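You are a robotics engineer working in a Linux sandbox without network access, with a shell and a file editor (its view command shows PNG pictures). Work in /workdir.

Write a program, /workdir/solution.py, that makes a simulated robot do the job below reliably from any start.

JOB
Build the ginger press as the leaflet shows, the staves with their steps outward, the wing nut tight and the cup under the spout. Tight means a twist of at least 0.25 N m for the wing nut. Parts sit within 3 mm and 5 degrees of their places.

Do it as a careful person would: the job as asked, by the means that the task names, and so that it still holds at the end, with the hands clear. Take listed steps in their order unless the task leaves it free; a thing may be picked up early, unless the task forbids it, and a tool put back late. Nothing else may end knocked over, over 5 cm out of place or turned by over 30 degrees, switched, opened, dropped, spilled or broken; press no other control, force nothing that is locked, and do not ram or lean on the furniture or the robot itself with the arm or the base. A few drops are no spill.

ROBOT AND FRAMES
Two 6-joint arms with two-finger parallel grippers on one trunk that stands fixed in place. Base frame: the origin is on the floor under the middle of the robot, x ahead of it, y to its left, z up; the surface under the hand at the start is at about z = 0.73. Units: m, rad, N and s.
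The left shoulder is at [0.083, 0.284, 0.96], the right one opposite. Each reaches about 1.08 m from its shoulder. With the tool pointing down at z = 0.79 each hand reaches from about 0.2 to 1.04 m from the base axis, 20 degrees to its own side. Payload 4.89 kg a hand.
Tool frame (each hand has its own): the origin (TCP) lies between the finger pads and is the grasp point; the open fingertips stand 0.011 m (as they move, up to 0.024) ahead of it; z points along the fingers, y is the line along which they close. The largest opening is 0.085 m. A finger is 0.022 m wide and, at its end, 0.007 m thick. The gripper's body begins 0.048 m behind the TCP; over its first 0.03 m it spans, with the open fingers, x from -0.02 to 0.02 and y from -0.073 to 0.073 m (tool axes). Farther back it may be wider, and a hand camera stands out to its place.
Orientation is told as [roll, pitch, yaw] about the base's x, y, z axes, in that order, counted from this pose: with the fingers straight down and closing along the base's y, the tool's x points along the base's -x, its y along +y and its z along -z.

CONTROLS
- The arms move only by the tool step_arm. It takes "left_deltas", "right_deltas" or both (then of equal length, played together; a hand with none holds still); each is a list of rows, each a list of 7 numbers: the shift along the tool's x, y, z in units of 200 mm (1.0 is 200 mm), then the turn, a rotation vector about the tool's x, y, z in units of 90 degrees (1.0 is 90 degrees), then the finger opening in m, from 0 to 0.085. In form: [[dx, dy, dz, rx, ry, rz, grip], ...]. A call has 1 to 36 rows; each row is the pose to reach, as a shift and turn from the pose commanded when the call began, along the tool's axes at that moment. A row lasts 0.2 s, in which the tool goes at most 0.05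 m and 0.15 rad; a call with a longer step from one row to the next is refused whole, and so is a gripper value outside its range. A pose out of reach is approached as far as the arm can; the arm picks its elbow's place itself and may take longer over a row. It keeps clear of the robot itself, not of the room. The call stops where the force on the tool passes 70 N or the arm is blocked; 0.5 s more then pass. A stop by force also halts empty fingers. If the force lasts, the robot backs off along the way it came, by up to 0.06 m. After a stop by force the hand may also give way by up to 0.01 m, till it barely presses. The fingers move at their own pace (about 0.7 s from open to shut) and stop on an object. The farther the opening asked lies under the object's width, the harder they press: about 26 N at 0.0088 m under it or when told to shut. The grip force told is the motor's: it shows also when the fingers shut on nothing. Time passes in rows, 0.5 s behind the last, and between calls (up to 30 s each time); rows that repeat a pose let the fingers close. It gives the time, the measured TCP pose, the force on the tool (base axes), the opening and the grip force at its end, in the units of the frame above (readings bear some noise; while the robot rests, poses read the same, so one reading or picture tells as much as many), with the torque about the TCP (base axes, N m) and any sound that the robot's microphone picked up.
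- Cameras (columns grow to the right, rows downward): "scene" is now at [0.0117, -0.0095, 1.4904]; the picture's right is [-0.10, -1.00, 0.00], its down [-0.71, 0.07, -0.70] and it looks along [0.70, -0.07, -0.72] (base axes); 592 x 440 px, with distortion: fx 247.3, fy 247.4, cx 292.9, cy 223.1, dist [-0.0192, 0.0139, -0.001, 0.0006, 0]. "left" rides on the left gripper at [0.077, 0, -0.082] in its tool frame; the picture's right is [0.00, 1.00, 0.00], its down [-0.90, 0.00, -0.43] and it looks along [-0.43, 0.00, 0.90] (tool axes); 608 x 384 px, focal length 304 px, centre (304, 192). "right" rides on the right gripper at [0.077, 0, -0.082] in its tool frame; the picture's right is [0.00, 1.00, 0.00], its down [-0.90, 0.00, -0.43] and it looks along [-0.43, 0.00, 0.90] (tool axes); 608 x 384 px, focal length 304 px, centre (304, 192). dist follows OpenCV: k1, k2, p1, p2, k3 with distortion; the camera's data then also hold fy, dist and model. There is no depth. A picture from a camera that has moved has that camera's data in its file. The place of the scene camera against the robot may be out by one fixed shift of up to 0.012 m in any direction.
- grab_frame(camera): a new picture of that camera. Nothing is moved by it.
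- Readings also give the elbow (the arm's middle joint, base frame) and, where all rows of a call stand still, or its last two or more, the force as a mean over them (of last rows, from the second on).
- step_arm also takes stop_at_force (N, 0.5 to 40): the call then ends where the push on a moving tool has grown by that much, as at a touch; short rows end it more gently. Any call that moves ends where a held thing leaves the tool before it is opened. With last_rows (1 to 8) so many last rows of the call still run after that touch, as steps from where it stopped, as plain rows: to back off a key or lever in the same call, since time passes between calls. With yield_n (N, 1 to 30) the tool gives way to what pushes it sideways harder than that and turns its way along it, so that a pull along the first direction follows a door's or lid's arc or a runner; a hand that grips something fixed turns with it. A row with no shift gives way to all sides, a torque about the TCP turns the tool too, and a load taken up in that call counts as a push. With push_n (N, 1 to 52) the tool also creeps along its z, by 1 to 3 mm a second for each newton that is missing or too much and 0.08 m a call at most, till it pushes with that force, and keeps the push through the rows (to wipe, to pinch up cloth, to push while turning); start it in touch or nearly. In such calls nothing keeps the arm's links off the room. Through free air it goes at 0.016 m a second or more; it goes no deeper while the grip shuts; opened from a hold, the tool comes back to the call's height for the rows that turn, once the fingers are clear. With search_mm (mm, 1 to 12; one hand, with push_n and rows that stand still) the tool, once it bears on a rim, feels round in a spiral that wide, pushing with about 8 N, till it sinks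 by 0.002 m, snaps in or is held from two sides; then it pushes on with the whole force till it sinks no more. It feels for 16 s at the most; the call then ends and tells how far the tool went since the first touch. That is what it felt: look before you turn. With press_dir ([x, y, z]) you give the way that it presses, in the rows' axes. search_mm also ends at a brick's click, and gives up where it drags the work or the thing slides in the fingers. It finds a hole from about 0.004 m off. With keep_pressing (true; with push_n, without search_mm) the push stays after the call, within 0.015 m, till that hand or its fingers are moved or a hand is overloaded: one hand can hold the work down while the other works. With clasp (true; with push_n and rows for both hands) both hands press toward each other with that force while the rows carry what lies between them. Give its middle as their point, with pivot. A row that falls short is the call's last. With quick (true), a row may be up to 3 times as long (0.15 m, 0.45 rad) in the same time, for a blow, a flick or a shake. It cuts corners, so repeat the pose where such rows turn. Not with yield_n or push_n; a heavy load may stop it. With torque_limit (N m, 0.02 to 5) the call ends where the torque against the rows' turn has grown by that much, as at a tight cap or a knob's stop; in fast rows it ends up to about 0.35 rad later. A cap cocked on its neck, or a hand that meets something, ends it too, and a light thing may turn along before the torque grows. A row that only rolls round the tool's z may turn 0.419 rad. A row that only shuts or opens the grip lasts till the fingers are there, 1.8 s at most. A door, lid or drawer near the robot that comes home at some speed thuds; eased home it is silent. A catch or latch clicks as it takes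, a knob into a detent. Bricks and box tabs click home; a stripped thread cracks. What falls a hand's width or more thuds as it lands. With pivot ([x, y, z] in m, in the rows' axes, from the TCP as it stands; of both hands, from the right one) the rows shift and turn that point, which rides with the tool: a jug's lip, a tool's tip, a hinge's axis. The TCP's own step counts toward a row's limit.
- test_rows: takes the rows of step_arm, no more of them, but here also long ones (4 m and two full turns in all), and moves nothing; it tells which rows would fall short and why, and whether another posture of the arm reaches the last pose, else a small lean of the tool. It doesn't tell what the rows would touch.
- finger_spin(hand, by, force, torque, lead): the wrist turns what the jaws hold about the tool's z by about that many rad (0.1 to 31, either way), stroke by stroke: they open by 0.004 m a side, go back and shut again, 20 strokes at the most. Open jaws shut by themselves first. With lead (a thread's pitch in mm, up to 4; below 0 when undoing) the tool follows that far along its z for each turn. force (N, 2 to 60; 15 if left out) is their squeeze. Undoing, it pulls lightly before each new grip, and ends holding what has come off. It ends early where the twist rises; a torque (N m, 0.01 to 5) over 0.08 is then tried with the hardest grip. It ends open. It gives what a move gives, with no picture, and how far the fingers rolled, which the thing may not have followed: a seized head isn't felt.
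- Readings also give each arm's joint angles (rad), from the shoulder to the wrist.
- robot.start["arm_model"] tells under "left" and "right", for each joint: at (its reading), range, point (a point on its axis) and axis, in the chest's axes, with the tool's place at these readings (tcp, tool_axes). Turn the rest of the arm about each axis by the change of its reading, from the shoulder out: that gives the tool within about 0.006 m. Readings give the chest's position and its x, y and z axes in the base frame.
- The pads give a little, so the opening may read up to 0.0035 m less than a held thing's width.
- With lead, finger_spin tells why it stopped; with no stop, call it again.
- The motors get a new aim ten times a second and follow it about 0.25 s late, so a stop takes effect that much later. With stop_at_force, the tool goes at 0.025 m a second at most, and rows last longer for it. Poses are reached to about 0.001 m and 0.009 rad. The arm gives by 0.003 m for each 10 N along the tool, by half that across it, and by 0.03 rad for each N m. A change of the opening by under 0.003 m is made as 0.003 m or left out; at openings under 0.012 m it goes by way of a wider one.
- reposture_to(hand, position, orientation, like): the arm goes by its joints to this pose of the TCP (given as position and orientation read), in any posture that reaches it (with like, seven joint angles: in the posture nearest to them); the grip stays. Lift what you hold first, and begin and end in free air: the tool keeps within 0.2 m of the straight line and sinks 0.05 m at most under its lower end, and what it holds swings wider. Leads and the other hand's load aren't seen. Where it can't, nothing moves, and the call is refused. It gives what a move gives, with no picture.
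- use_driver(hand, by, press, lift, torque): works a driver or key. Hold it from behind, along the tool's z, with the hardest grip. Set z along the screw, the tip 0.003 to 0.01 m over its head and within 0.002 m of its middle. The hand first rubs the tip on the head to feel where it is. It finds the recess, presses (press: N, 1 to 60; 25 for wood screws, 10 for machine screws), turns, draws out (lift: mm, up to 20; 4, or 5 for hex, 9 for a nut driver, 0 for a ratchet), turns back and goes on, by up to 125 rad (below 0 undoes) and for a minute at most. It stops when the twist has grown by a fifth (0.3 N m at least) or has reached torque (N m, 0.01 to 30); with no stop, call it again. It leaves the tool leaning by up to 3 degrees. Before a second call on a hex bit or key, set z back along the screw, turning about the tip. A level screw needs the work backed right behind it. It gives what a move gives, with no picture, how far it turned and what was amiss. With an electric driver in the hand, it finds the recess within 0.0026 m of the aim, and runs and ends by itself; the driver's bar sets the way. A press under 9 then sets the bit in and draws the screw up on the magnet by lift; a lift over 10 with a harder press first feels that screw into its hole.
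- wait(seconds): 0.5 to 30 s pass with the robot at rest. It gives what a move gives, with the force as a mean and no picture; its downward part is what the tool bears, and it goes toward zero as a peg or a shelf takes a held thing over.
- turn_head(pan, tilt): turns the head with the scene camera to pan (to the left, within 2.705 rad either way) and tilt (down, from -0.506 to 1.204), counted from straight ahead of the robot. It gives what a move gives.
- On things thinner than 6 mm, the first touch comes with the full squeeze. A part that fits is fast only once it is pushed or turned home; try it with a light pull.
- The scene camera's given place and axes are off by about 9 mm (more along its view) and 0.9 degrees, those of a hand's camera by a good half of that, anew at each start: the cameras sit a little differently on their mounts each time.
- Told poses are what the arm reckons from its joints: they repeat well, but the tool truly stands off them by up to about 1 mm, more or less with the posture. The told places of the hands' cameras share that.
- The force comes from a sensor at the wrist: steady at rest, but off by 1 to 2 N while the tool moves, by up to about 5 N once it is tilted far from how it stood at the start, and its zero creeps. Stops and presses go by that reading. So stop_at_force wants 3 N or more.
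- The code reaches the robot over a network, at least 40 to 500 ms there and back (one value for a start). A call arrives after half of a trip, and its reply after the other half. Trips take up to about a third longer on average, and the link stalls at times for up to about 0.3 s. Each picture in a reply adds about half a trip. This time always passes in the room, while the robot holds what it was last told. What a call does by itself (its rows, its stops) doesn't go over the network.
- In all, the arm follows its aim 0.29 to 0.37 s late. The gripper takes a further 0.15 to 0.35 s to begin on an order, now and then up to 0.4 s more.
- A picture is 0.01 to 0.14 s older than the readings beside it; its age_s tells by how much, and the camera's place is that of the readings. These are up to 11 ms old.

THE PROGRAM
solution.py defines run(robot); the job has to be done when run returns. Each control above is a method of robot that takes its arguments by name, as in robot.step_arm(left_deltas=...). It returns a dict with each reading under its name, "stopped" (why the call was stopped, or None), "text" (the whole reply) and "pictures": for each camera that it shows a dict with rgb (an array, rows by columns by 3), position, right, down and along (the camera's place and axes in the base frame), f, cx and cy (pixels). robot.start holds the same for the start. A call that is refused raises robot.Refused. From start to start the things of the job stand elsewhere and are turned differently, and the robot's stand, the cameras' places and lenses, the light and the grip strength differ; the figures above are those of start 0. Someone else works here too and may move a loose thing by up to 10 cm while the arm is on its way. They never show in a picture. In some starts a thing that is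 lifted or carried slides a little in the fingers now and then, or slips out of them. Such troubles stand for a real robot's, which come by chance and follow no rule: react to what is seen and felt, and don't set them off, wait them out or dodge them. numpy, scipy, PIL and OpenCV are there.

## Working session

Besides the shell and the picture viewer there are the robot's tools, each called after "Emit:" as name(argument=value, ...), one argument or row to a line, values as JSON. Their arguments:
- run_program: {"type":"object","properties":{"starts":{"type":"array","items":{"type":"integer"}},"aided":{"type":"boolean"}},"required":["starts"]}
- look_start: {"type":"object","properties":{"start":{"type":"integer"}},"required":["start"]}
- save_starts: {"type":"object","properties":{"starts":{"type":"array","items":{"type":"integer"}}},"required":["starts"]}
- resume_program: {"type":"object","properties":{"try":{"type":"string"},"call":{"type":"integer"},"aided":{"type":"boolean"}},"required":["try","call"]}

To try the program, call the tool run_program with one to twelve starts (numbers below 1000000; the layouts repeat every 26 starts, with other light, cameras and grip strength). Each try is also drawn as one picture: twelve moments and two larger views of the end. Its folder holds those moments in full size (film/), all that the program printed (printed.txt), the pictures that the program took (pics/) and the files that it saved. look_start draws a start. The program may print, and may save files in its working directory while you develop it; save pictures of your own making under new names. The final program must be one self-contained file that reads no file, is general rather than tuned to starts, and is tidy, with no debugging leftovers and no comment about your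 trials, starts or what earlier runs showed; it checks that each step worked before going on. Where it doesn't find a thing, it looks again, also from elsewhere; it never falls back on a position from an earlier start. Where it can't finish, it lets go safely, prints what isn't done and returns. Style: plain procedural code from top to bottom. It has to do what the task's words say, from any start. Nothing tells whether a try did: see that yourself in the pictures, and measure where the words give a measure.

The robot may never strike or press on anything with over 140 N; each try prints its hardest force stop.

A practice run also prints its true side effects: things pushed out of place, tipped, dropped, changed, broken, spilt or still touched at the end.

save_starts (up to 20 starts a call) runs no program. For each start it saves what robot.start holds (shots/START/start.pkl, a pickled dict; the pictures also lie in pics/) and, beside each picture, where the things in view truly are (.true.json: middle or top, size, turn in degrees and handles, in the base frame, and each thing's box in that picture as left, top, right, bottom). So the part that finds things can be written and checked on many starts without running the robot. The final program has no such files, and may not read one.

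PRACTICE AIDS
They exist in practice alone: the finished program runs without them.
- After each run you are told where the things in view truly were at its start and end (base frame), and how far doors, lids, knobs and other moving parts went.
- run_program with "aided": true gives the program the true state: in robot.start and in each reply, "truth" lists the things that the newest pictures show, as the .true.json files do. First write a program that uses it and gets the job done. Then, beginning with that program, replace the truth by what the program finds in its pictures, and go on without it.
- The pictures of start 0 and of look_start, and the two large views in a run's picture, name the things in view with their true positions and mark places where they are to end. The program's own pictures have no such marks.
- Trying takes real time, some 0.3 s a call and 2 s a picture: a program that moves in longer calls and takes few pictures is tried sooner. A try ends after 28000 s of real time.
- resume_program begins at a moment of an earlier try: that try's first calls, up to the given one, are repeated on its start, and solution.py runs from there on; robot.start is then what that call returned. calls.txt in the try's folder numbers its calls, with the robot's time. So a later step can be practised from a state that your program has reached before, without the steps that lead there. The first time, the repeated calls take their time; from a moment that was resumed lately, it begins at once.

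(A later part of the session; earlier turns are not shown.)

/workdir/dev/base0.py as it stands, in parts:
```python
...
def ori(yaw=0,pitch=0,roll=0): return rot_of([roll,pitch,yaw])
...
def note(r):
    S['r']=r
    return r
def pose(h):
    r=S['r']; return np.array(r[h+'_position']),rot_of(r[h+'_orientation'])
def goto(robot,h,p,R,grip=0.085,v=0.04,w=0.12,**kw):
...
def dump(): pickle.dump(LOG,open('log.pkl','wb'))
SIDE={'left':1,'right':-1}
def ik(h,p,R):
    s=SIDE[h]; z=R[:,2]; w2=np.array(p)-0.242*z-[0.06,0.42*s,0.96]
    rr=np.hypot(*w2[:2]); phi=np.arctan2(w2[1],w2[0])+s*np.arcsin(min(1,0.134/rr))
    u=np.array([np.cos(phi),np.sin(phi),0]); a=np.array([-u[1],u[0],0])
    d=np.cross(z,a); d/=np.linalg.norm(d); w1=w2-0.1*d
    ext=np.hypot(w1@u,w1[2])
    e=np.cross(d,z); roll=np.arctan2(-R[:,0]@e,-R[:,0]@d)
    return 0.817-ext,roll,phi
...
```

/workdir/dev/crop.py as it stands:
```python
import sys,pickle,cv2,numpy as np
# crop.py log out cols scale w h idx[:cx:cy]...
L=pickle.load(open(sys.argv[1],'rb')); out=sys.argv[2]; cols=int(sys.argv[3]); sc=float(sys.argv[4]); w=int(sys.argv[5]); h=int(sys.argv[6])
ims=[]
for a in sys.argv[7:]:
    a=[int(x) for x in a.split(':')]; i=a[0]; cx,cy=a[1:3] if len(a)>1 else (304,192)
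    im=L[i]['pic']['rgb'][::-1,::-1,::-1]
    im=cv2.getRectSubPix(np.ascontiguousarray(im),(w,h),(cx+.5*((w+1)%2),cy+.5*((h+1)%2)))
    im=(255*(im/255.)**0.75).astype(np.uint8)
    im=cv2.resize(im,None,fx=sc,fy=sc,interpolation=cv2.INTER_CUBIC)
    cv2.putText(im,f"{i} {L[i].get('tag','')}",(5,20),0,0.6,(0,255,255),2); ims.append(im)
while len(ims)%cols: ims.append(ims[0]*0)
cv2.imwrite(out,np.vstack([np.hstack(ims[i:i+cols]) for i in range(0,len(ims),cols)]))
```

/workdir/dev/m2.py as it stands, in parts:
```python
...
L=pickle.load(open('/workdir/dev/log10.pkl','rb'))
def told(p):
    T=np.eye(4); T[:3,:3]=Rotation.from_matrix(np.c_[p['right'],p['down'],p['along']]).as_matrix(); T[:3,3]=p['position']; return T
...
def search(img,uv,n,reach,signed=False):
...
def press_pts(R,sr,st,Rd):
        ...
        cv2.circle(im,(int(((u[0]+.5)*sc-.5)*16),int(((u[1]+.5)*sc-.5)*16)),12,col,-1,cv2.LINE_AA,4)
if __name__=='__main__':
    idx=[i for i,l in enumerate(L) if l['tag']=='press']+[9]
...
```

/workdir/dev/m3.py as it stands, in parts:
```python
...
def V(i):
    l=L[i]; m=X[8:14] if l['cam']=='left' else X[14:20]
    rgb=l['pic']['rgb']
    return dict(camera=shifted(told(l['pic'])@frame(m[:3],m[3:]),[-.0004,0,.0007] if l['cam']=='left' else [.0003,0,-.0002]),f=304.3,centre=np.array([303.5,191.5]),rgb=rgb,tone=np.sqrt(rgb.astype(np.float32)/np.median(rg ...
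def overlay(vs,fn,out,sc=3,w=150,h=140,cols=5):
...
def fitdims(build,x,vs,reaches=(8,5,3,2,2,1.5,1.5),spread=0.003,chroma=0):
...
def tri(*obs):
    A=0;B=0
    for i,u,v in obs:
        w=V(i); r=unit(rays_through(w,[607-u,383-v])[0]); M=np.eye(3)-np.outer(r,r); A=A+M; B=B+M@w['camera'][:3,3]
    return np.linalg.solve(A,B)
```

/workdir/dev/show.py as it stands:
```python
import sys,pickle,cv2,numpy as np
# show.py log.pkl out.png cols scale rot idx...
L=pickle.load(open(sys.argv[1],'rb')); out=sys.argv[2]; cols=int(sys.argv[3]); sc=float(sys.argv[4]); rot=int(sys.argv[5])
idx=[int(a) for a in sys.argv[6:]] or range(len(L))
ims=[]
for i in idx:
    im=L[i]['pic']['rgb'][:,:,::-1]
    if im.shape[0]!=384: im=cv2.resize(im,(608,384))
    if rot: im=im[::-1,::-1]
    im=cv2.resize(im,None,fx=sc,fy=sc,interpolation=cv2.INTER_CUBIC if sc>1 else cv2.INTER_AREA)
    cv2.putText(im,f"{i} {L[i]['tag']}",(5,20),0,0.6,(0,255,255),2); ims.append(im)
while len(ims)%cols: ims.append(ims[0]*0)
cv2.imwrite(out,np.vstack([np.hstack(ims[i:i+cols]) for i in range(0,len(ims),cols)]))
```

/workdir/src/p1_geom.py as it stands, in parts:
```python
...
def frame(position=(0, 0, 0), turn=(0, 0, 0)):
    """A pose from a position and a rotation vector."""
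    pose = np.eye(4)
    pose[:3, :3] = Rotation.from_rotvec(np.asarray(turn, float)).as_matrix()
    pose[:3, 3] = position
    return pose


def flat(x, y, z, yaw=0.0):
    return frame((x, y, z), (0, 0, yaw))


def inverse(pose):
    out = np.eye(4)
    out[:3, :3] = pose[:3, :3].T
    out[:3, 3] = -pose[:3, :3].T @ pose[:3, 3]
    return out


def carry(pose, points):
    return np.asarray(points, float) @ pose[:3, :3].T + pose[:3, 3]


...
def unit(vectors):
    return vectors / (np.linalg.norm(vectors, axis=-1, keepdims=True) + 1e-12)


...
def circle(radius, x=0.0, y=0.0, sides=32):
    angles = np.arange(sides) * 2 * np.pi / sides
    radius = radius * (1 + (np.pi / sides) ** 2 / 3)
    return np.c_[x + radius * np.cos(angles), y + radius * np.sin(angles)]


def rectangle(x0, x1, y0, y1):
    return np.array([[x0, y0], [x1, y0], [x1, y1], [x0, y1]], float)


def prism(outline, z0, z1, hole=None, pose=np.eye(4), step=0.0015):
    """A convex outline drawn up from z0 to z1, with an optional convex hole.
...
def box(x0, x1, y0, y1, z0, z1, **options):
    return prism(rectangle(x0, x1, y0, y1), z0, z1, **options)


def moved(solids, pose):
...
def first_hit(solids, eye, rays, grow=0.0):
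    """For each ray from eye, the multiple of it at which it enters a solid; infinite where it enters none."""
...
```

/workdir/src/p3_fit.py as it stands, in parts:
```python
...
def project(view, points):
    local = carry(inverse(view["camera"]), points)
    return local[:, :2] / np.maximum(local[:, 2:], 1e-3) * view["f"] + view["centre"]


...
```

View /workdir/view/a.png

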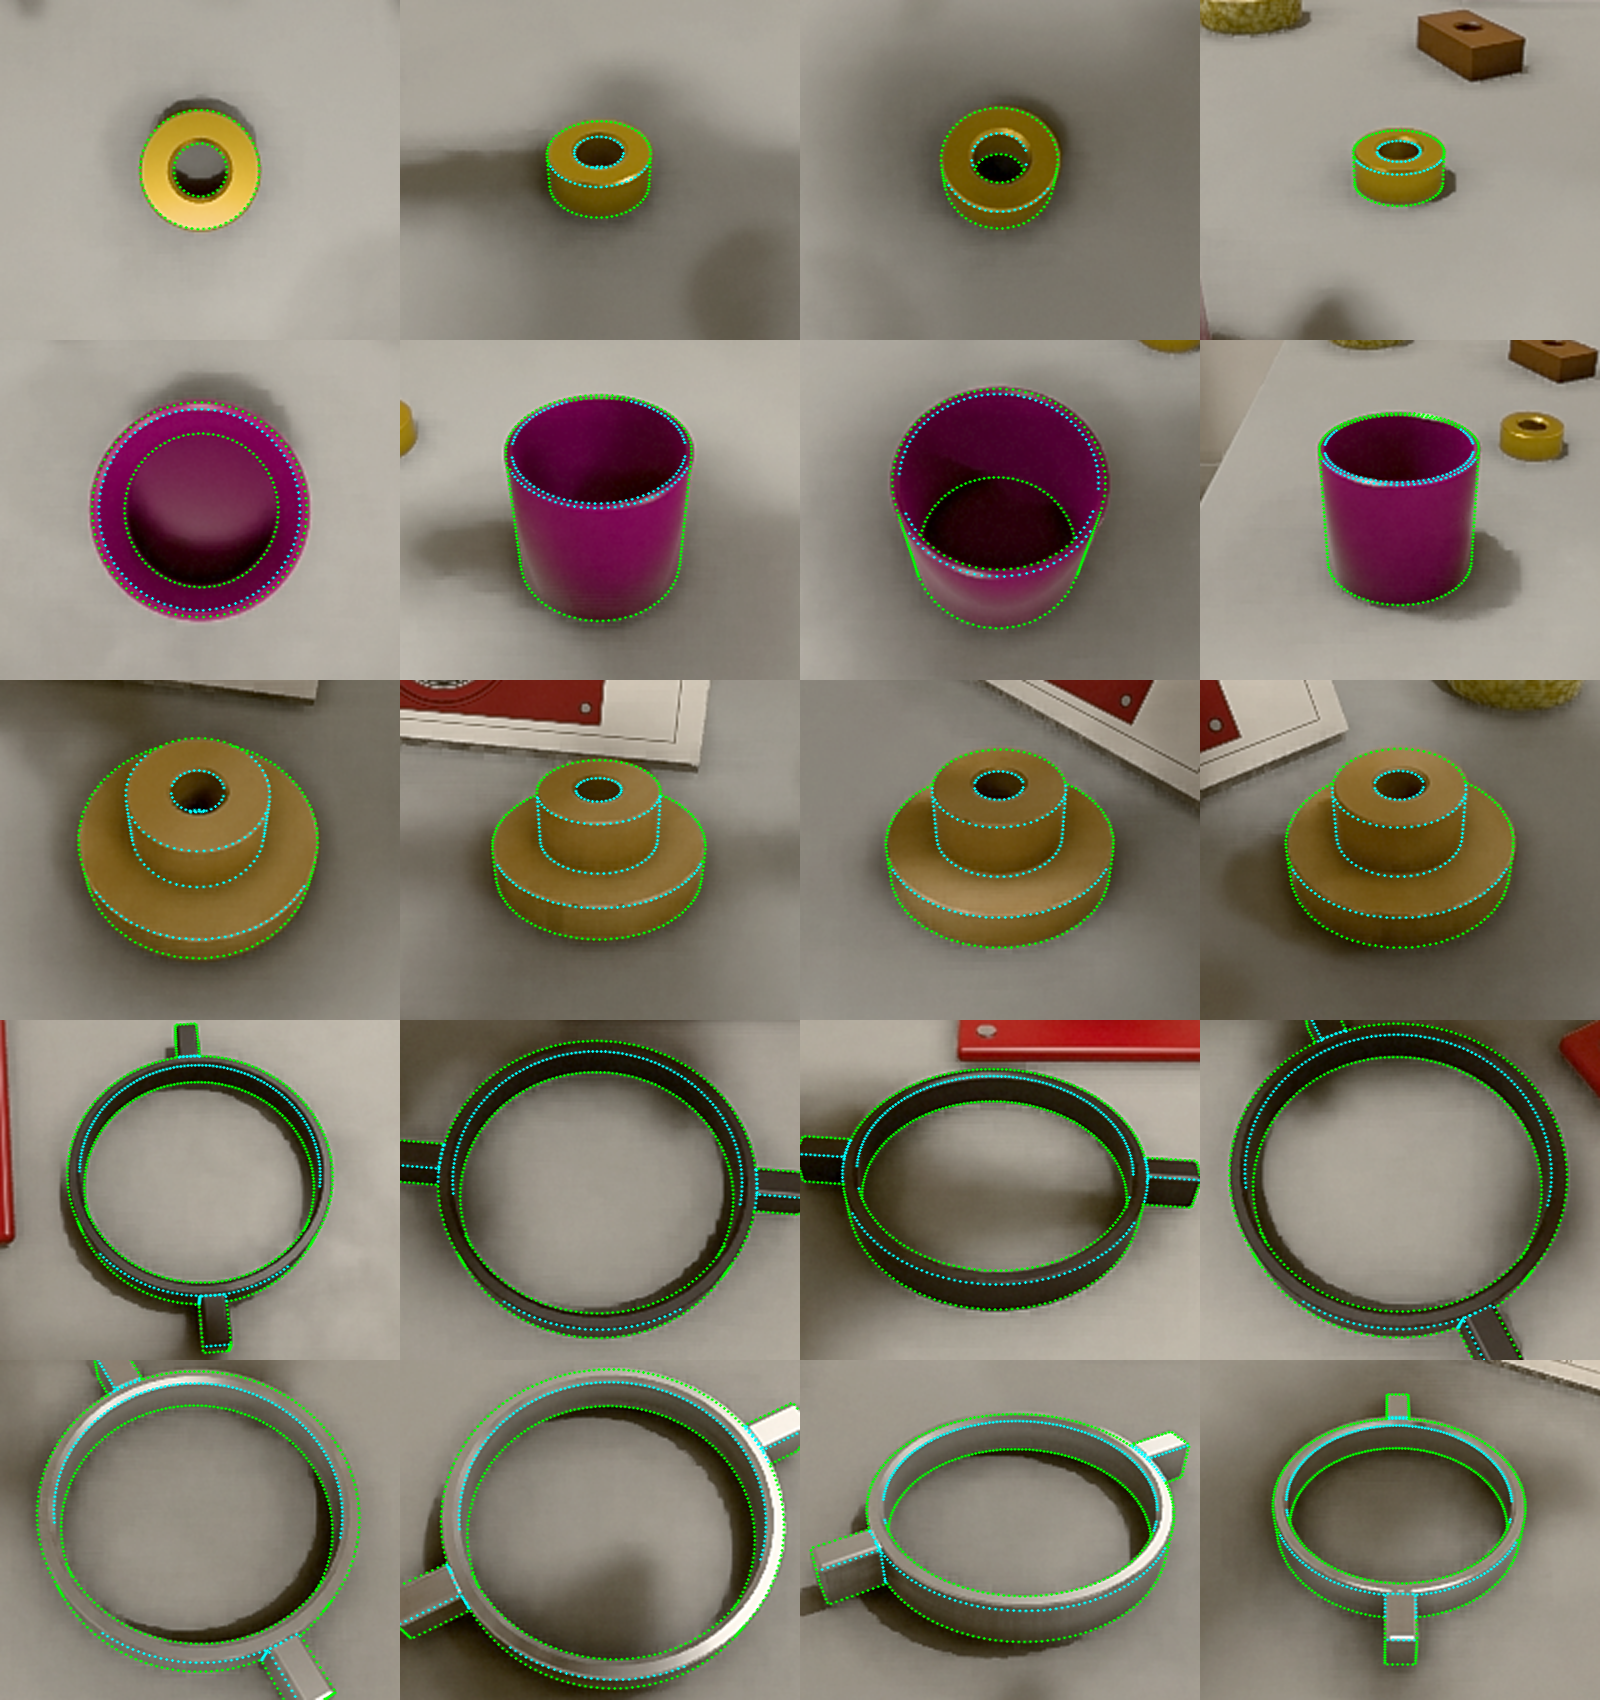

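```bash
cd /workdir; cat > dev/m5.py <<'E'
exec(open('/workdir/dev/m3.py').read())
out=[]
def go(name,build,x,ids,show=None,**k):
    vs=[V(i) for i in ids]; print(name,end=' '); x=fitdims(build,x,vs,**k); out.append(overlay([V(i) for i in (show or ids[:3])],build(x),None,sc=2,w=300,h=270,cols=3)); return x
def rack(x):
    S=[]
    for i in (-1,1):
        for j in range(-2,3):
            A=flat(i*x[3],j*x[4],0)
            S+=[box(-x[5],x[5],-x[6],x[6],x[10]-.005,x[7],pose=A),box(-x[5],x[8],-x[6],x[6],x[7],x[9],pose=A)]
    S.append(box(-x[11],x[11],-x[12],x[12],0,x[10],step=0.004))
    return S,flat(x[0],x[1],.73,x[2]*10)
go('rack',rack,[.7015,.258,-.007,.0275,.042,.0055,.008,.065,.0005,.083,.02,.048,.108],range(10,17),[10,13,15],reaches=(4,3,2,2,1.5,1.5))
def press(x):
    return [box(-x[0],x[0],x[1],x[2],-.08,x[3],step=.004),prism(circle(x[4],sides=64),x[5],x[6],circle(x[7],sides=64)),prism(circle(x[8]),0,x[9]),prism(circle(.0515,sides=64),-.012,0),
      box(-x[10],x[10],x[11],-.062,x[12],x[13],hole=rectangle(-x[10]+.002,x[10]-.002,-.2,0)),prism(circle(x[14],0,x[15]),x[3],x[16],circle(x[17],0,x[15]))],flat(.83,-.0042,.81)
print(tri((0,304+(272/2.2-140+16),180+33/2.2-130),(33,0,0)) if 0 else '')
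go('press',press,[.075,-.145,.075,-.075,.066,-.015,-.001,.063,.006,.115,.012,-.09,-.014,-.006,.029,-.095,-.071,.026],list(range(0,10))+list(range(25,36)),[0,9,35],reaches=(12,10,8,6,4,3,2,2,1.5,1.5),spread=.01)
cv2.imwrite('/workdir/view/a.png',np.vstack(out))
E
python3 dev/m5.py
```

```text
rack med 0.33 [700.74, 258.48, -7.4, 28.0, 42.85, 5.6, 8.46, 63.29, 1.15, 82.0, 19.04, 52.97, 110.01]

press med 0.34 [70.3, -136.33, 75.45, -74.35, 63.24, -19.69, -3.98, 63.28, 5.74, 110.88, 12.17, -88.48, -7.06, -7.11, 30.0, -105.5, -71.93, 30.89]
```

View /workdir/view/a.png

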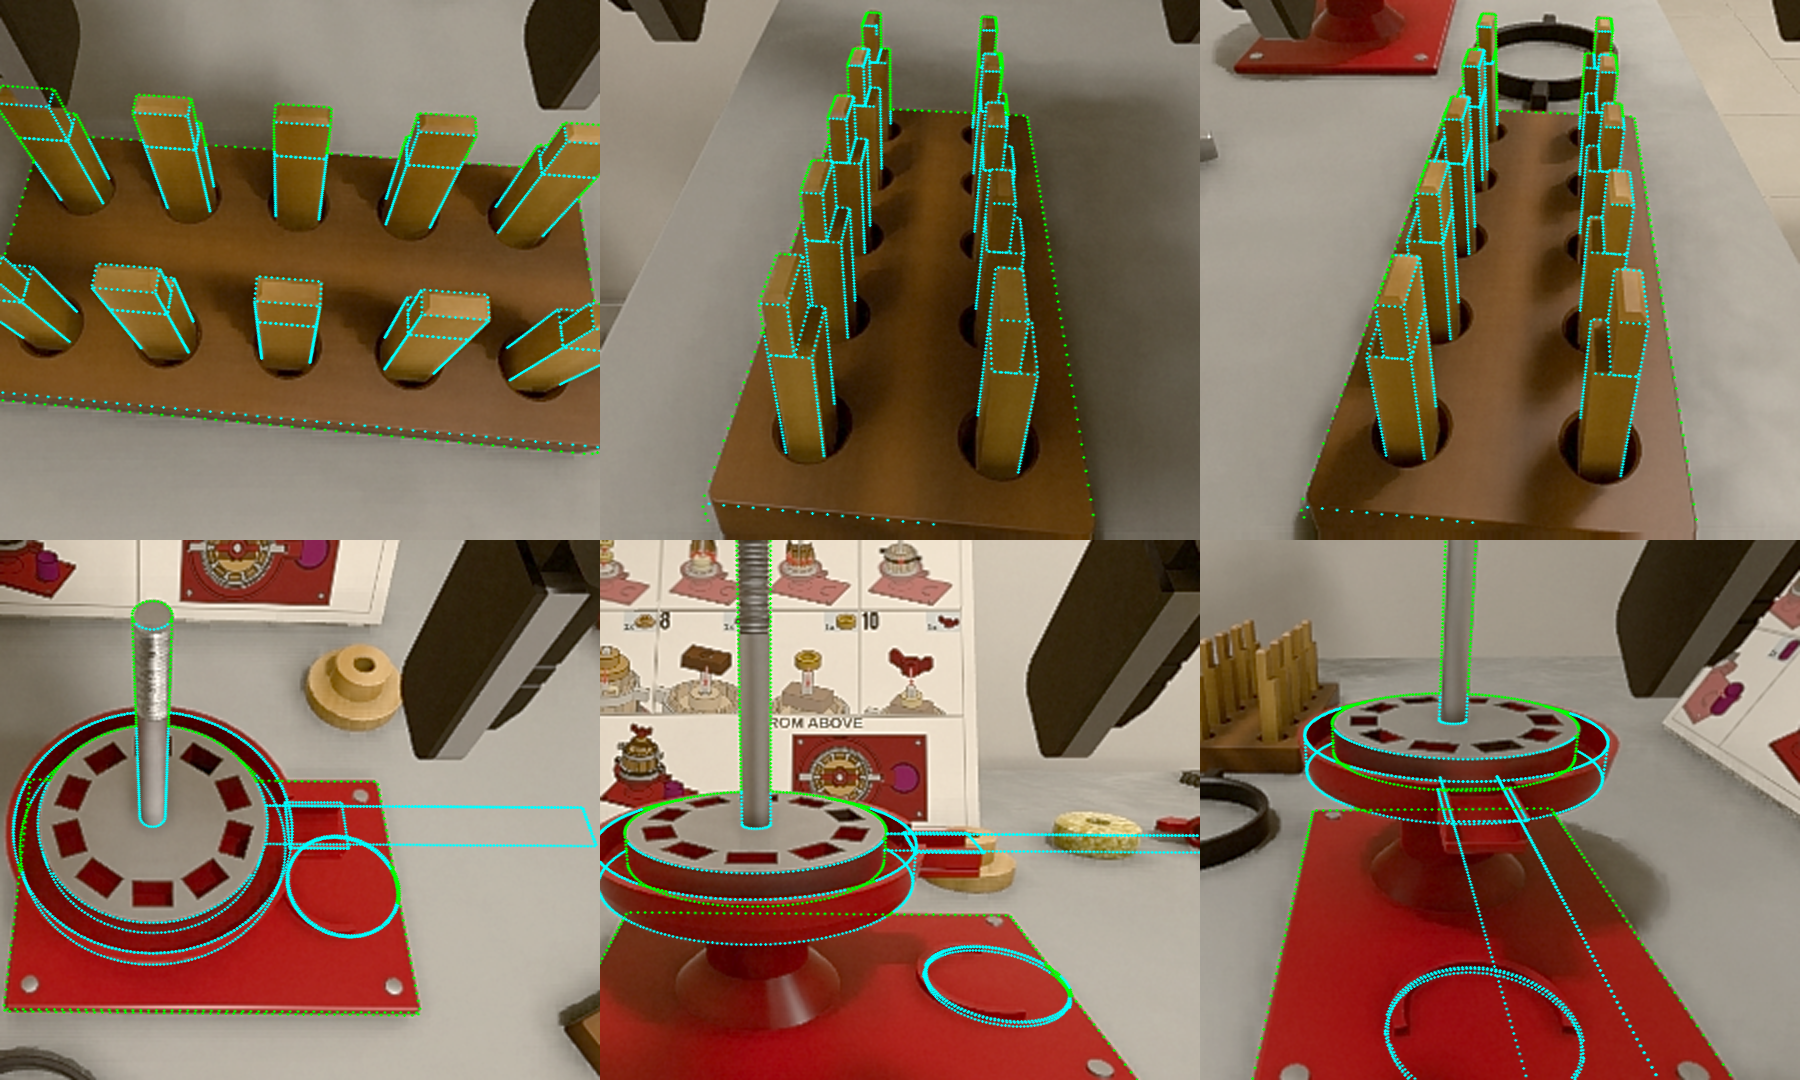

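```bash
cd /workdir; cat > dev/m6.py <<'E'
exec(open('/workdir/dev/m2.py').read().split("if __name__")[0])
x0=pickle.load(open('/workdir/dev/cal10.pkl','rb'))
fingers=[box(-.02,.02,s*.04,s*.08,-.08,.013) for s in (1,-1)]
for hand in ('left','right'):
  for name,free in (('none',[0,0,0,0]),('f',[1,0,0,0]),('f,k',[1,1,0,0]),('all',[1,1,1,1])):
    free=np.array(free)
    x=np.r_[x0[:8],x0[8:14] if hand=='left' else x0[14:20],0,0,0,0]
    def pr(x,i,Q):
        q=carry(inverse(told(L[i]['pic'])@frame(x[8:11],x[11:14])),Q); y=x[14:]*free
        q=q[:,:2]/q[:,2:]; return q*(1+y[1]*(q**2).sum(1,keepdims=True))*304.3*(1+y[0])+[303.5,191.5]+y[2:]*300
    for reach in (6,4,3,2,2):
        M=[]
        for i,l in enumerate(L):
            if l['cam']!=hand: continue
            P,T=press_pts(*x[4:8]); W=flat(*x[:4]); C=told(l['pic'])
            if carry(inverse(C),W[:3,3])[2]<0.08 or unit(C[:3,3]-W[:3,3])[2]<0.3: continue
            uv=pr(x,i,carry(W,P)); d=unit(pr(x,i,carry(W,P+1e-4*T))-uv); n=np.c_[-d[:,1],d[:,0]]
            if ((uv[-1]-uv.mean(0))@n[-1])<0: n=-n
            eye=carry(inverse(W),C[:3,3]); vis=np.isinf(first_hit([prism(circle(0.0075),0,0.13,step=1)],eye,P-eye))
            tool=np.eye(4); tool[:3,3]=l['state'][hand+'_position']; tool[:3,:3]=Rotation.from_euler('xyz',l['state'][hand+'_orientation']).as_matrix()@np.diag([-1,1,-1.])
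            vis&=np.isinf(first_hit(moved(fingers,tool),C[:3,3],carry(W,P)-C[:3,3]))&np.all((uv>6)&(uv<[600,376]),1)
            if vis.sum()<70: continue
            s,w=search(l['pic']['rgb'].astype(np.float32)@np.float32([.3,.59,.11]),uv,n,reach,True)
            M.append((i,uv+s[:,None]*n,n,(w>12)*vis))
        def r1(x):
            P,T=press_pts(*x[4:8]); Q=carry(flat(*x[:4]),P)
            return np.r_[np.concatenate([((pr(x,i,Q)-t)*n).sum(1)*w for i,t,n,w in M]),x[14:]*(1-free)]
        s=least_squares(r1,x,loss='soft_l1',f_scale=0.3,x_scale='jac'); x=s.x
    print(hand,name,len(M),'med',np.median(abs(s.fun[s.fun!=0])).round(3),(x*1000).round(2).tolist())
    if name=='f': pickle.dump(x,open(f'/workdir/dev/cal10{hand}.pkl','wb'))
  print([(i,pr(x,i,[x[:3]]).round().astype(int)[0].tolist()) for i,*_ in M])
E
python3 dev/m6.py
```

```text
left none 10 med 0.095 [829.84, -4.35, 809.5, 1.77, 38.03, 5.81, 8.56, 50.68, 4.19, 0.25, 3.17, -14.25, 6.86, -6.68, 0.0, 0.0, 0.0, 0.0]
left f 10 med 0.096 [829.86, -4.35, 809.5, 1.61, 38.06, 5.81, 8.56, 50.73, 4.22, 0.3, 4.17, -14.06, 6.81, -6.54, -4.93, 0.0, 0.0, 0.0]
left f,k 10 med 0.095 [829.87, -4.35, 809.49, 1.66, 38.07, 5.81, 8.56, 50.74, 4.22, 0.3, 4.41, -14.07, 6.81, -6.56, -5.8, -4.23, 0.0, 0.0]
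left all 10 med 0.095 [829.89, -4.35, 809.52, 1.34, 38.09, 5.81, 8.57, 50.77, 4.22, 0.3, 4.59, -12.4, 5.28, -6.35, -7.35, -1.03, -1.59, -1.75]
[(0, [302, 218]), (1, [326, 207]), (2, [333, 181]), (3, [319, 158]), (4, [296, 152]), (5, [330, 183]), (6, [303, 204]), (7, [275, 214]), (8, [260, 192]), (9, [313, 213])]
right none 14 med 0.109 [829.2, -4.16, 809.53, 1.38, 37.94, 5.8, 8.54, 50.55, 2.61, 0.79, 6.11, -4.15, 4.09, 6.96, 0.0, 0.0, 0.0, 0.0]
right f 14 med 0.112 [829.19, -4.13, 809.38, 2.16, 37.95, 5.8, 8.55, 50.56, 2.27, 1.03, 7.71, -2.89, 5.5, 6.47, -6.47, 0.0, 0.0, 0.0]
right f,k 14 med 0.112 [829.2, -4.14, 809.38, 2.07, 37.95, 5.8, 8.55, 50.56, 2.33, 1.04, 7.74, -2.87, 5.24, 6.54, -6.7, 0.6, 0.0, 0.0]
right all 14 med 0.11 [829.17, -4.14, 809.35, 2.0, 37.93, 5.79, 8.54, 50.53, 2.47, 1.12, 8.04, -4.37, 5.5, 6.36, -7.41, 0.38, 0.86, 1.99]
[(25, [306, 221]), (26, [280, 218]), (27, [262, 196]), (28, [267, 170]), (29, [284, 156]), (30, [266, 195]), (31, [307, 207]), (32, [330, 209]), (33, [336, 184]), (34, [258, 317]), (67, [90, 213]), (69, [88, 210]), (71, [89, 214]), (73, [88, 211])]
```

```bash
cd /workdir; python3 - <<'E'
s=open('dev/m3.py').read()
s=s.replace("m=X[8:14] if l['cam']=='left' else X[14:20]","m=np.array([4.19,0.25,3.2,-14.25,6.86,-6.68] if l['cam']=='left' else [2.61,0.79,5.9,-4.15,4.09,6.96])/1000")
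s=s.replace("[-.0004,0,.0007] if l['cam']=='left' else [.0003,0,-.0002]","[-.0003,0,.0005] if l['cam']=='left' else [.0003,0,.0005]")
open('dev/m3.py','w').write(s)
E
python3 dev/m4.py; sed -i 's/^print(tri.*//; s/flat(.83,-.0042,.81)/flat(.8295,-.0042,.81)/; s/circle(.0515/circle(.0506/' dev/m5.py; python3 dev/m5.py
cat > dev/m7.py <<'E'
exec(open('/workdir/dev/m3.py').read())
def ortho(i,origin,ex,ey,xr,yr,sc=5):
    v=V(i); xs=np.arange(xr[0],xr[1],1/sc); ys=np.arange(yr[1],yr[0],-1/sc)
    G=np.array(origin)+xs[None,:,None]*np.array(ex)*1e-3+ys[:,None,None]*np.array(ey)*1e-3
    px=project(v,G.reshape(-1,3)).reshape(len(ys),len(xs),2).astype(np.float32)
    im=cv2.remap(np.ascontiguousarray(v['rgb'][...,::-1]),px[...,0],px[...,1],cv2.INTER_CUBIC); im=(255*(im/255.)**0.55).astype(np.uint8)
    g=im.copy()
    for x in range(int(np.ceil(xr[0]/10))*10,xr[1],10):
        u=int((x-xr[0])*sc); cv2.line(g,(u,0),(u,len(ys)),(0,255,0),1)
        if x%20==0: cv2.putText(im,str(x),(u+2,12),0,.42,(255,0,0),1)
    for y in range(int(np.ceil(yr[0]/10))*10,yr[1],10):
        u=int((yr[1]-y)*sc); cv2.line(g,(0,u),(len(xs),u),(0,255,0),1)
        if y%20==0: cv2.putText(im,str(y),(2,u-2),0,.42,(255,0,0),1)
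    return cv2.addWeighted(im,.75,g,.25,0)
def tool(i,h='right'):
    s=L[i]['state']; T=np.eye(4); T[:3,3]=s[h+'_position']; T[:3,:3]=Rotation.from_euler('xyz',s[h+'_orientation']).as_matrix()@np.diag([-1,1,-1.]); return T
if __name__=='__main__':
    o=[]
    for i,ax in ((66,1),(70,1),(76,0)):
        T=tool(i); o.append(ortho(i,T[:3,3],T[:3,ax],-T[:3,2],(-70,110) if ax==0 else (-80,80),(-35,150),3.4))
    a=np.hstack(o)
    b=np.hstack([ortho(9,[.8295,-.0042,.81],[0,-1,0],[0,0,1],(-10,150),(-90,20),5.3),ortho(34,[.8295,-.0042,.7395],[1,0,0],[0,1,0],(-50,50),(-145,-35),5.3)])
    b=np.pad(b,((0,0),(0,a.shape[1]-b.shape[1]),(0,0)))
    cv2.imwrite('/workdir/view/a.png',np.vstack([a,b]))
E
python3 dev/m7.py
```

```text
puck med 0.31 [639.88, -176.74, 28.0, 15.89, 7.29, 731.76]
block med 0.39 [753.01, -239.05, 24.76, 13.84, 15.22, 6.44, 202.22, 730.34]
washer med 0.37 [719.96, -346.25, 13.87, 10.84, 6.58, 730.14]
cup med 0.4 [659.37, -430.84, 23.84, 41.73, 22.24, 732.37]
plate med 0.34 [971.75, -134.7, 30.44, 10.82, 16.9, 26.82, 6.33, 730.56]
wide med 0.23 [686.44, 55.09, 50.34, 12.57, 45.71, 4.47, 67.12, 305.69, 731.09, -0.73, 12.8]
narrow med 0.24 [925.4, 196.58, 45.64, 12.14, 40.85, 4.67, 62.21, -107.83, 731.4, -0.67, 12.84]
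rack med 0.21 [700.93, 258.5, -7.46, 27.52, 42.09, 5.52, 8.31, 62.94, 1.1, 81.31, 19.41, 52.05, 108.11]
press med 0.31 [69.23, -134.35, 74.24, -73.41, 62.23, -19.52, -3.99, 62.27, 5.67, 109.23, 12.06, -86.93, -7.05, -6.97, 29.66, -104.21, -71.49, 30.31]
```

View /workdir/view/a.png

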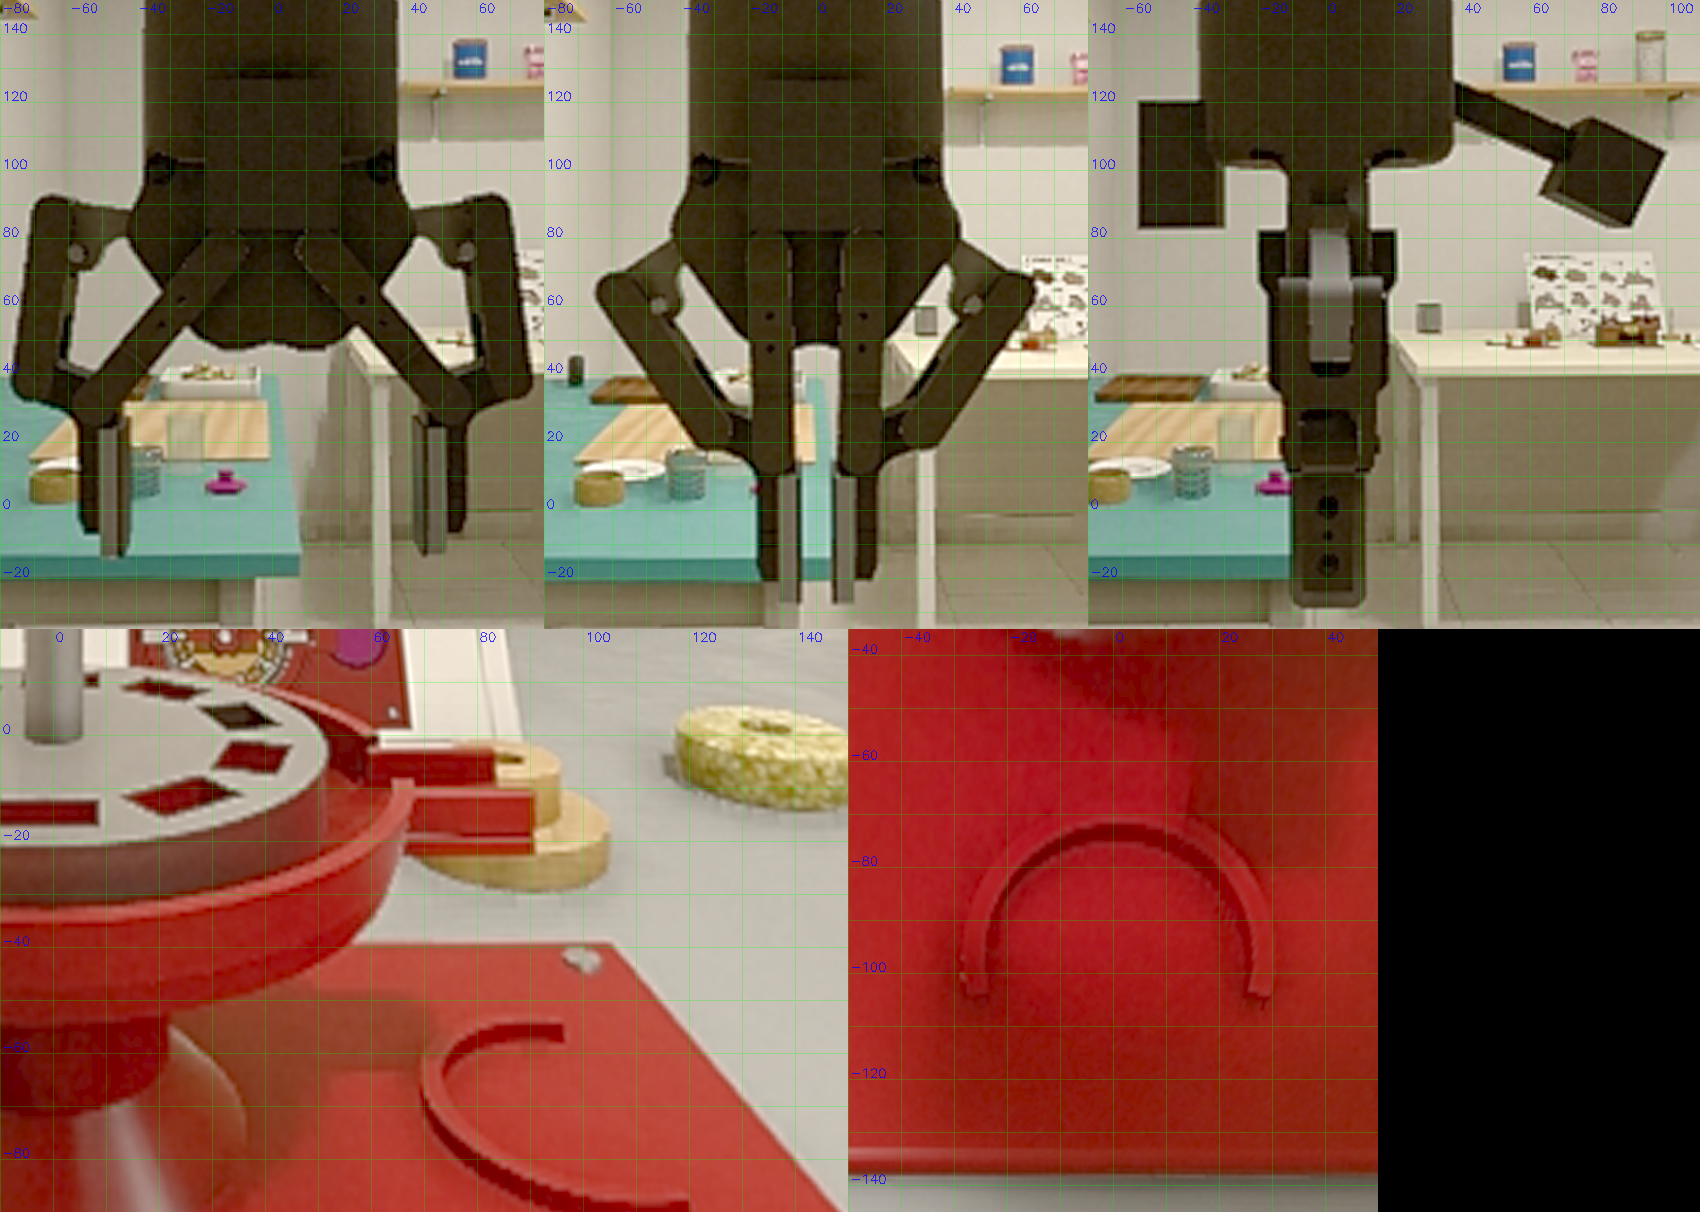

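```bash
cd /workdir
cat dev/base0.py > solution.py; cat >> solution.py <<'E'
def run(robot):
    note(robot.start); h='left'
    goto(robot,h,[0.80,0.15,0.95],ori(0.3,-0.3))
    p0,Ra=pose(h); out=open('out.txt','w')
    cmd=np.zeros(6)
    def go(d,n=1,hold=0,**kw):
        nonlocal cmd
        d=np.array(d,float)/1000; cmd=cmd+d
        rows=[list(d[:3]*min(k,n)/n/0.2)+list(d[3:]*min(k,n)/n/(np.pi/2))+[0.085] for k in range(1,n+hold+1)]
        r=note(robot.step_arm(left_deltas=rows,**kw)); p,R=pose(h)
        print((d*1000).round(1),'meas-cmd',((np.r_[Ra.T@(p-p0),Rot.from_matrix(Ra.T@R).as_rotvec()]-cmd)*1000).round(1),r['clock'],r['left_ft_force'],file=out)
    for k in range(3): go([0]*6)
    for k in range(6): go([0.2,0,0,0,0,0])
    for k in range(4): go([0,-0.5,0,0,0,0])
    for k in range(4): go([0,0,1,0,0,0])
    for k in range(3): go([0,0,0,2,0,0])
    for k in range(3): go([0,0,-3,0,0,0],3)
    for k in range(3): go([0,0,10,0,0,0],3,3)
    for k in range(3): go([0,0,-10,0,0,0],3,stop_at_force=4)
    for k in range(2): go([0]*6)
    for k in range(2):
        r=note(robot.wait(seconds=1)); go([0]*6)
    print(r['text'],file=out)
    r=robot.test_rows(left_deltas=[[-1.0,0,0,0,0,0,0.085]]); print(r,file=out)
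    out.close()
E
```

```text
(no output)
```

Emit:
run_program(
  starts=[10],
  aided=true,
)

```text
start 10: the program ran to its end; ended at 45 s after 37 calls; force stops 0; side effects: none; picture: runs/006_start10/film.png
truly, at the start (base frame, m): stave middle [0.68, 0.344, 0.774], turned -4.0 degrees; stave middle [0.677, 0.302, 0.774], turned -4.0 degrees; stave middle [0.674, 0.26, 0.774], turned -4.0 degrees; stave middle [0.671, 0.218, 0.774], turned -4.0 degrees; stave middle [0.668, 0.176, 0.774], turned -4.0 degrees; stave middle [0.735, 0.34, 0.774], turned -4.0 degrees; stave middle [0.732, 0.298, 0.774], turned -4.0 degrees; stave middle [0.729, 0.256, 0.774], turned -4.0 degrees; stave middle [0.726, 0.214, 0.774], turned -4.0 degrees; stave middle [0.723, 0.172, 0.774], turned -4.0 degrees; wide hoop middle [0.687, 0.054, 0.737], turned 175.0 degrees; narrow hoop middle [0.926, 0.196, 0.737], turned -62.0 degrees; puck of grated ginger middle [1.025, -0.245, 0.74], turned 105.0 degrees; puck of grated ginger middle [0.64, -0.177, 0.74], turned -6.0 degrees; pressing plate middle [0.972, -0.136, 0.744], turned -24.0 degrees; pressing block middle [0.753, -0.24, 0.738], turned 116.0 degrees
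truly, at the end (base frame, m): stave middle [0.68, 0.344, 0.774], turned -4.0 degrees; stave middle [0.677, 0.302, 0.774], turned -4.0 degrees; stave middle [0.674, 0.26, 0.774], turned -4.0 degrees; stave middle [0.671, 0.218, 0.774], turned -4.0 degrees; stave middle [0.668, 0.176, 0.774], turned -4.0 degrees; stave middle [0.735, 0.34, 0.774], turned -4.0 degrees; stave middle [0.732, 0.298, 0.774], turned -4.0 degrees; stave middle [0.729, 0.256, 0.774], turned -4.0 degrees; stave middle [0.726, 0.214, 0.774], turned -4.0 degrees; stave middle [0.723, 0.172, 0.774], turned -4.0 degrees; wide hoop middle [0.687, 0.054, 0.737], turned 175.0 degrees; narrow hoop middle [0.926, 0.196, 0.737], turned -62.0 degrees; puck of grated ginger middle [1.025, -0.245, 0.74], turned 105.0 degrees; puck of grated ginger middle [0.64, -0.177, 0.74], turned -6.0 degrees; pressing plate middle [0.972, -0.136, 0.744], turned -24.0 degrees; pressing block middle [0.753, -0.24, 0.738], turned 116.0 degrees
left goto [0.8  0.15 0.95] err [-0.1  0.3 -0.1] [-0.0006  0.0019 -0.    ] None []
```

```bash
cd /workdir; cat $(ls -d runs/*|tail -1)/out.txt | cut -c1-600
```

```text
[0. 0. 0. 0. 0. 0.] meas-cmd [-0.1  0.2  0.   2.  -4.   0. ] 3.6 [-0.2, -0.1, 0.6]
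[0. 0. 0. 0. 0. 0.] meas-cmd [-0.1  0.2  0.   2.  -4.   0. ] 4.6 [0.0, -0.2, 0.3]
[0. 0. 0. 0. 0. 0.] meas-cmd [-0.1  0.2  0.   2.  -4.   0. ] 5.7 [0.0, -0.3, 0.7]
[0.2 0.  0.  0.  0.  0. ] meas-cmd [-0.3  0.2  0.   2.  -4.   0. ] 6.7 [-0.1, -0.3, 0.5]
[0.2 0.  0.  0.  0.  0. ] meas-cmd [-0.5  0.2  0.   2.  -4.   0. ] 7.7 [0.0, -0.3, 0.5]
[0.2 0.  0.  0.  0.  0. ] meas-cmd [-0.7  0.2  0.   2.  -4.   0. ] 8.7 [0.0, -0.2, 0.6]
[0.2 0.  0.  0.  0.  0. ] meas-cmd [-0.  -0.4 -0.4  2.  -4.   0. ] 9.8 [0.2, -0.5, 0.2]
[0.2 0.  0.  0.  0.  0. ] meas-cmd [-0.3 -0.2 -0.2  2.  -4.   0. ] 11.0 [0.4, -0.6, 0.2]
[0.2 0.  0.  0.  0.  0. ] meas-cmd [-0.6 -0.2 -0.2  2.  -4.   0. ] 12.0 [0.2, -0.9, 0.3]
[ 0.  -0.5  0.   0.   0.   0. ] meas-cmd [-0.5  0.3 -0.2  2.  -4.   0. ] 13.0 [0.2, -0.8, 0.2]
[ 0.  -0.5  0.   0.   0.   0. ] meas-cmd [-0.2 -0.3 -0.1  2.  -4.   0. ] 14.0 [0.1, -0.5, 0.3]
[ 0.  -0.5  0.   0.   0.   0. ] meas-cmd [-0.2  0.3 -0.1  2.  -4.   0. ] 15.0 [0.0, -0.5, 0.3]
[ 0.  -0.5  0.   0.   0.   0. ] meas-cmd [ 0.3 -0.5 -0.2  2.  -4.   0. ] 16.1 [0.0, -0.2, 0.1]
[0. 0. 1. 0. 0. 0.] meas-cmd [ 0.4 -0.2 -0.5  2.  -4.   0. ] 17.1 [0.0, -0.5, 0.2]
[0. 0. 1. 0. 0. 0.] meas-cmd [-0.2 -0.6  0.1  2.  -4.   0. ] 18.1 [0.2, -0.2, 0.3]
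[0. 0. 1. 0. 0. 0.] meas-cmd [ 0.2 -0.5  0.1  2.  -4.   0. ] 19.1 [0.3, -0.2, 0.3]
[0. 0. 1. 0. 0. 0.] meas-cmd [ 0.4 -0.6 -0.2  2.  -4.   0. ] 20.1 [0.6, 0.0, 0.3]
[0. 0. 0. 2. 0. 0.] meas-cmd [ 0.4 -0.6 -0.2 -0.  -4.   0. ] 21.1 [0.6, 0.0, 0.1]
[0. 0. 0. 2. 0. 0.] meas-cmd [ 0.4 -0.6 -0.2 -2.  -4.   0. ] 22.1 [0.7, 0.0, 0.0]
[0. 0. 0. 2. 0. 0.] meas-cmd [ 0.4 -0.6 -0.2 -4.  -4.   0. ] 23.2 [0.7, 0.0, 0.1]
[ 0.  0. -3.  0.  0.  0.] meas-cmd [-0.3 -0.3 -0.2 -4.  -4.   0. ] 24.6 [0.6, 0.0, -0.2]
[ 0.  0. -3.  0.  0.  0.] meas-cmd [-0.2 -0.3  0.  -4.  -4.   0. ] 26.0 [1.0, -0.2, -0.5]
[ 0.  0. -3.  0.  0.  0.] meas-cmd [-0.2 -0.2 -0.2 -4.  -4.   0. ] 27.4 [0.2, -0.7, -0.1]
[ 0.  0. 10.  0.  0.  0.] meas-cmd [-0.2 -0.2  0.1 -4.  -4.   0. ] 29.4 [-0.1, 0.2, 0.6]
[ 0.  0. 10.  0.  0.  0.] meas-cmd [-0.4 -0.3 -0.2 -4.  -4.   0. ] 31.4 [0.2, -0.5, 0.6]
[ 0.  0. 10.  0.  0.  0.] meas-cmd [ 0.1 -0.6  0.2 -4.  -4.   0. ] 33.5 [-0.1, -0.2, 0.9]
[  0.   0. -10.   0.   0.   0.] meas-cmd [ 0.3 -0.7  0.1 -4.  -4.   0. ] 34.9 [0.0, 0.1, -0.3]
[  0.   0. -10.   0.   0.   0.] meas-cmd [-0.4  0.  -0.1 -4.  -4.   0. ] 36.3 [0.0, -0.2, 0.0]
[  0.   0. -10.   0.   0.   0.] meas-cmd [-0.1  0.2 -0.1 -4.  -4.   0. ] 37.7 [0.4, -0.1, 0.1]
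[0. 0. 0. 0. 0. 0.] meas-cmd [-0.2  0.1 -0.  -4.  -4.   0. ] 38.7 [0.3, 0.0, 0.0]
[0. 0. 0. 0. 0. 0.] meas-cmd [-0.2  0.1 -0.  -4.  -4.   0. ] 39.7 [0.3, 0.1, -0.2]
[0. 0. 0. 0. 0. 0.] meas-cmd [-0.2  0.2 -0.  -4.  -4.   0. ] 42.4 [0.3, 0.0, -0.1]
[0. 0. 0. 0. 0. 0.] meas-cmd [-0.2  0.2 -0.  -4.  -4.   0. ] 45.0 [0.4, -0.1, -0.1]
clock: 44.0
left_position: [0.7981, 0.1478, 0.9544]
left_orientation: [-0.002, -0.302, 0.3]
left_ft_force: [0.4, -0.2, -0.2]
left_mean force: [0.4, -0.04, -0.04]
left_torque: [0.02, 0.04, -0.01]
left_grip_width: 0.0851
left_gripper_force: 0.1
left_joint angles: [0.229, 0.646, 0.0, 1.29, 2.199, 1.719, 0.51]
left_elbow: [0.3071, 0.3551, 1.2998]
right_position: [0.5208, -0.2064, 1.1589]
right_orientation: [0.0, 0.0, 0.001]
right_ft_force: [-0.2, 0.2, 0.0]
right_mean force: [-0.26, 0.22, -0.13]
right_torque: [-0.03, -0.03, 0.01]
right_grip_width: 0.0851
right_gripper_force: 0.1
right_joint angles: [0.168, -0.005, 0.0, 1.534, 1.531, 1.571, 0.164]
right_elbow: [0.057, -0.4131, 1.3848]
chest position: [0.0, -0.0002, 0.9599]
chest axes: [[1.0, 0.0, 0.0], [0.0, 1.0, 0.0], [0.0, 0.0, 1.0]]
head pan, tilt: [-0.007, 0.775]
{'stopped': None, 'text': 'every row is in reach', 'every row is in reach': '', 'truth': [{'name': 'stave', 'centre': [0.68, 0.344, 0.774], 'size': [0.011, 0.016, 0.078], 'yaw': -4.0, 'tilt': 0, 'foot_top_z': [0.735, 0.813]}, {'name': 'stave', 'centre': [0.677, 0.302, 0.774], 'size': [0.011, 0.016, 0.078], 'yaw': -4.0, 'tilt': 0, 'foot_top_z': [0.735, 0.813]}, {'name': 'stave', 'centre': [0.674, 0.26, 0.774], 'size': [0.011, 0.016, 0.078], 'yaw': -4.0, 'tilt': 0, 'foot_top_z': [0.735, 0.813]}, {'name': 'stave', 'centre': [0.671, 0.218, 0.774], 'size': [0.011, 0.016, 0.078], 'yaw': -4.0, 'tilt'
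```

```bash
cd /workdir; cat dev/base0.py > solution.py; cat >> solution.py <<'E'
def run(robot):
    note(robot.start); h='left'
    goto(robot,h,[0.80,0.15,0.95],ori(0,0))
    p0,Ra=pose(h); out=open('out.txt','w')
    cmd=np.zeros(6)
    def go(d,n=1,hold=0,**kw):
        nonlocal cmd
        d=np.array(d,float)/1000; cmd=cmd+d
        rows=[list(d[:3]*min(k,n)/n/0.2)+list(d[3:]*min(k,n)/n/(np.pi/2))+[0.085] for k in range(1,n+hold+1)]
        r=note(robot.step_arm(left_deltas=rows,**kw)); p,R=pose(h)
        print((cmd*1000).round(2).tolist(),'meas',((np.r_[Ra.T@(p-p0),Rot.from_matrix(Ra.T@R).as_rotvec()])*1000).round(1).tolist(),file=out)
    for k in range(14): go([0.25,0,0,0,0,0])
    for k in range(8): go([-0.25,0,0,0,0,0])
    for k in range(8): go([0,0,1.5,0,0,0])
    for k in range(3):
        go([0,0,-10,0,0,0],2); go([0,0,10,0,0,0],2)
    for k in range(3):
        go([0,0,-10,0,0,0],2); go([0.2,0,10,0,0,0],2)
    for k in range(10): go([0,0,0,3,0,0])
    out.close()
E
```

```text
(no output)
```

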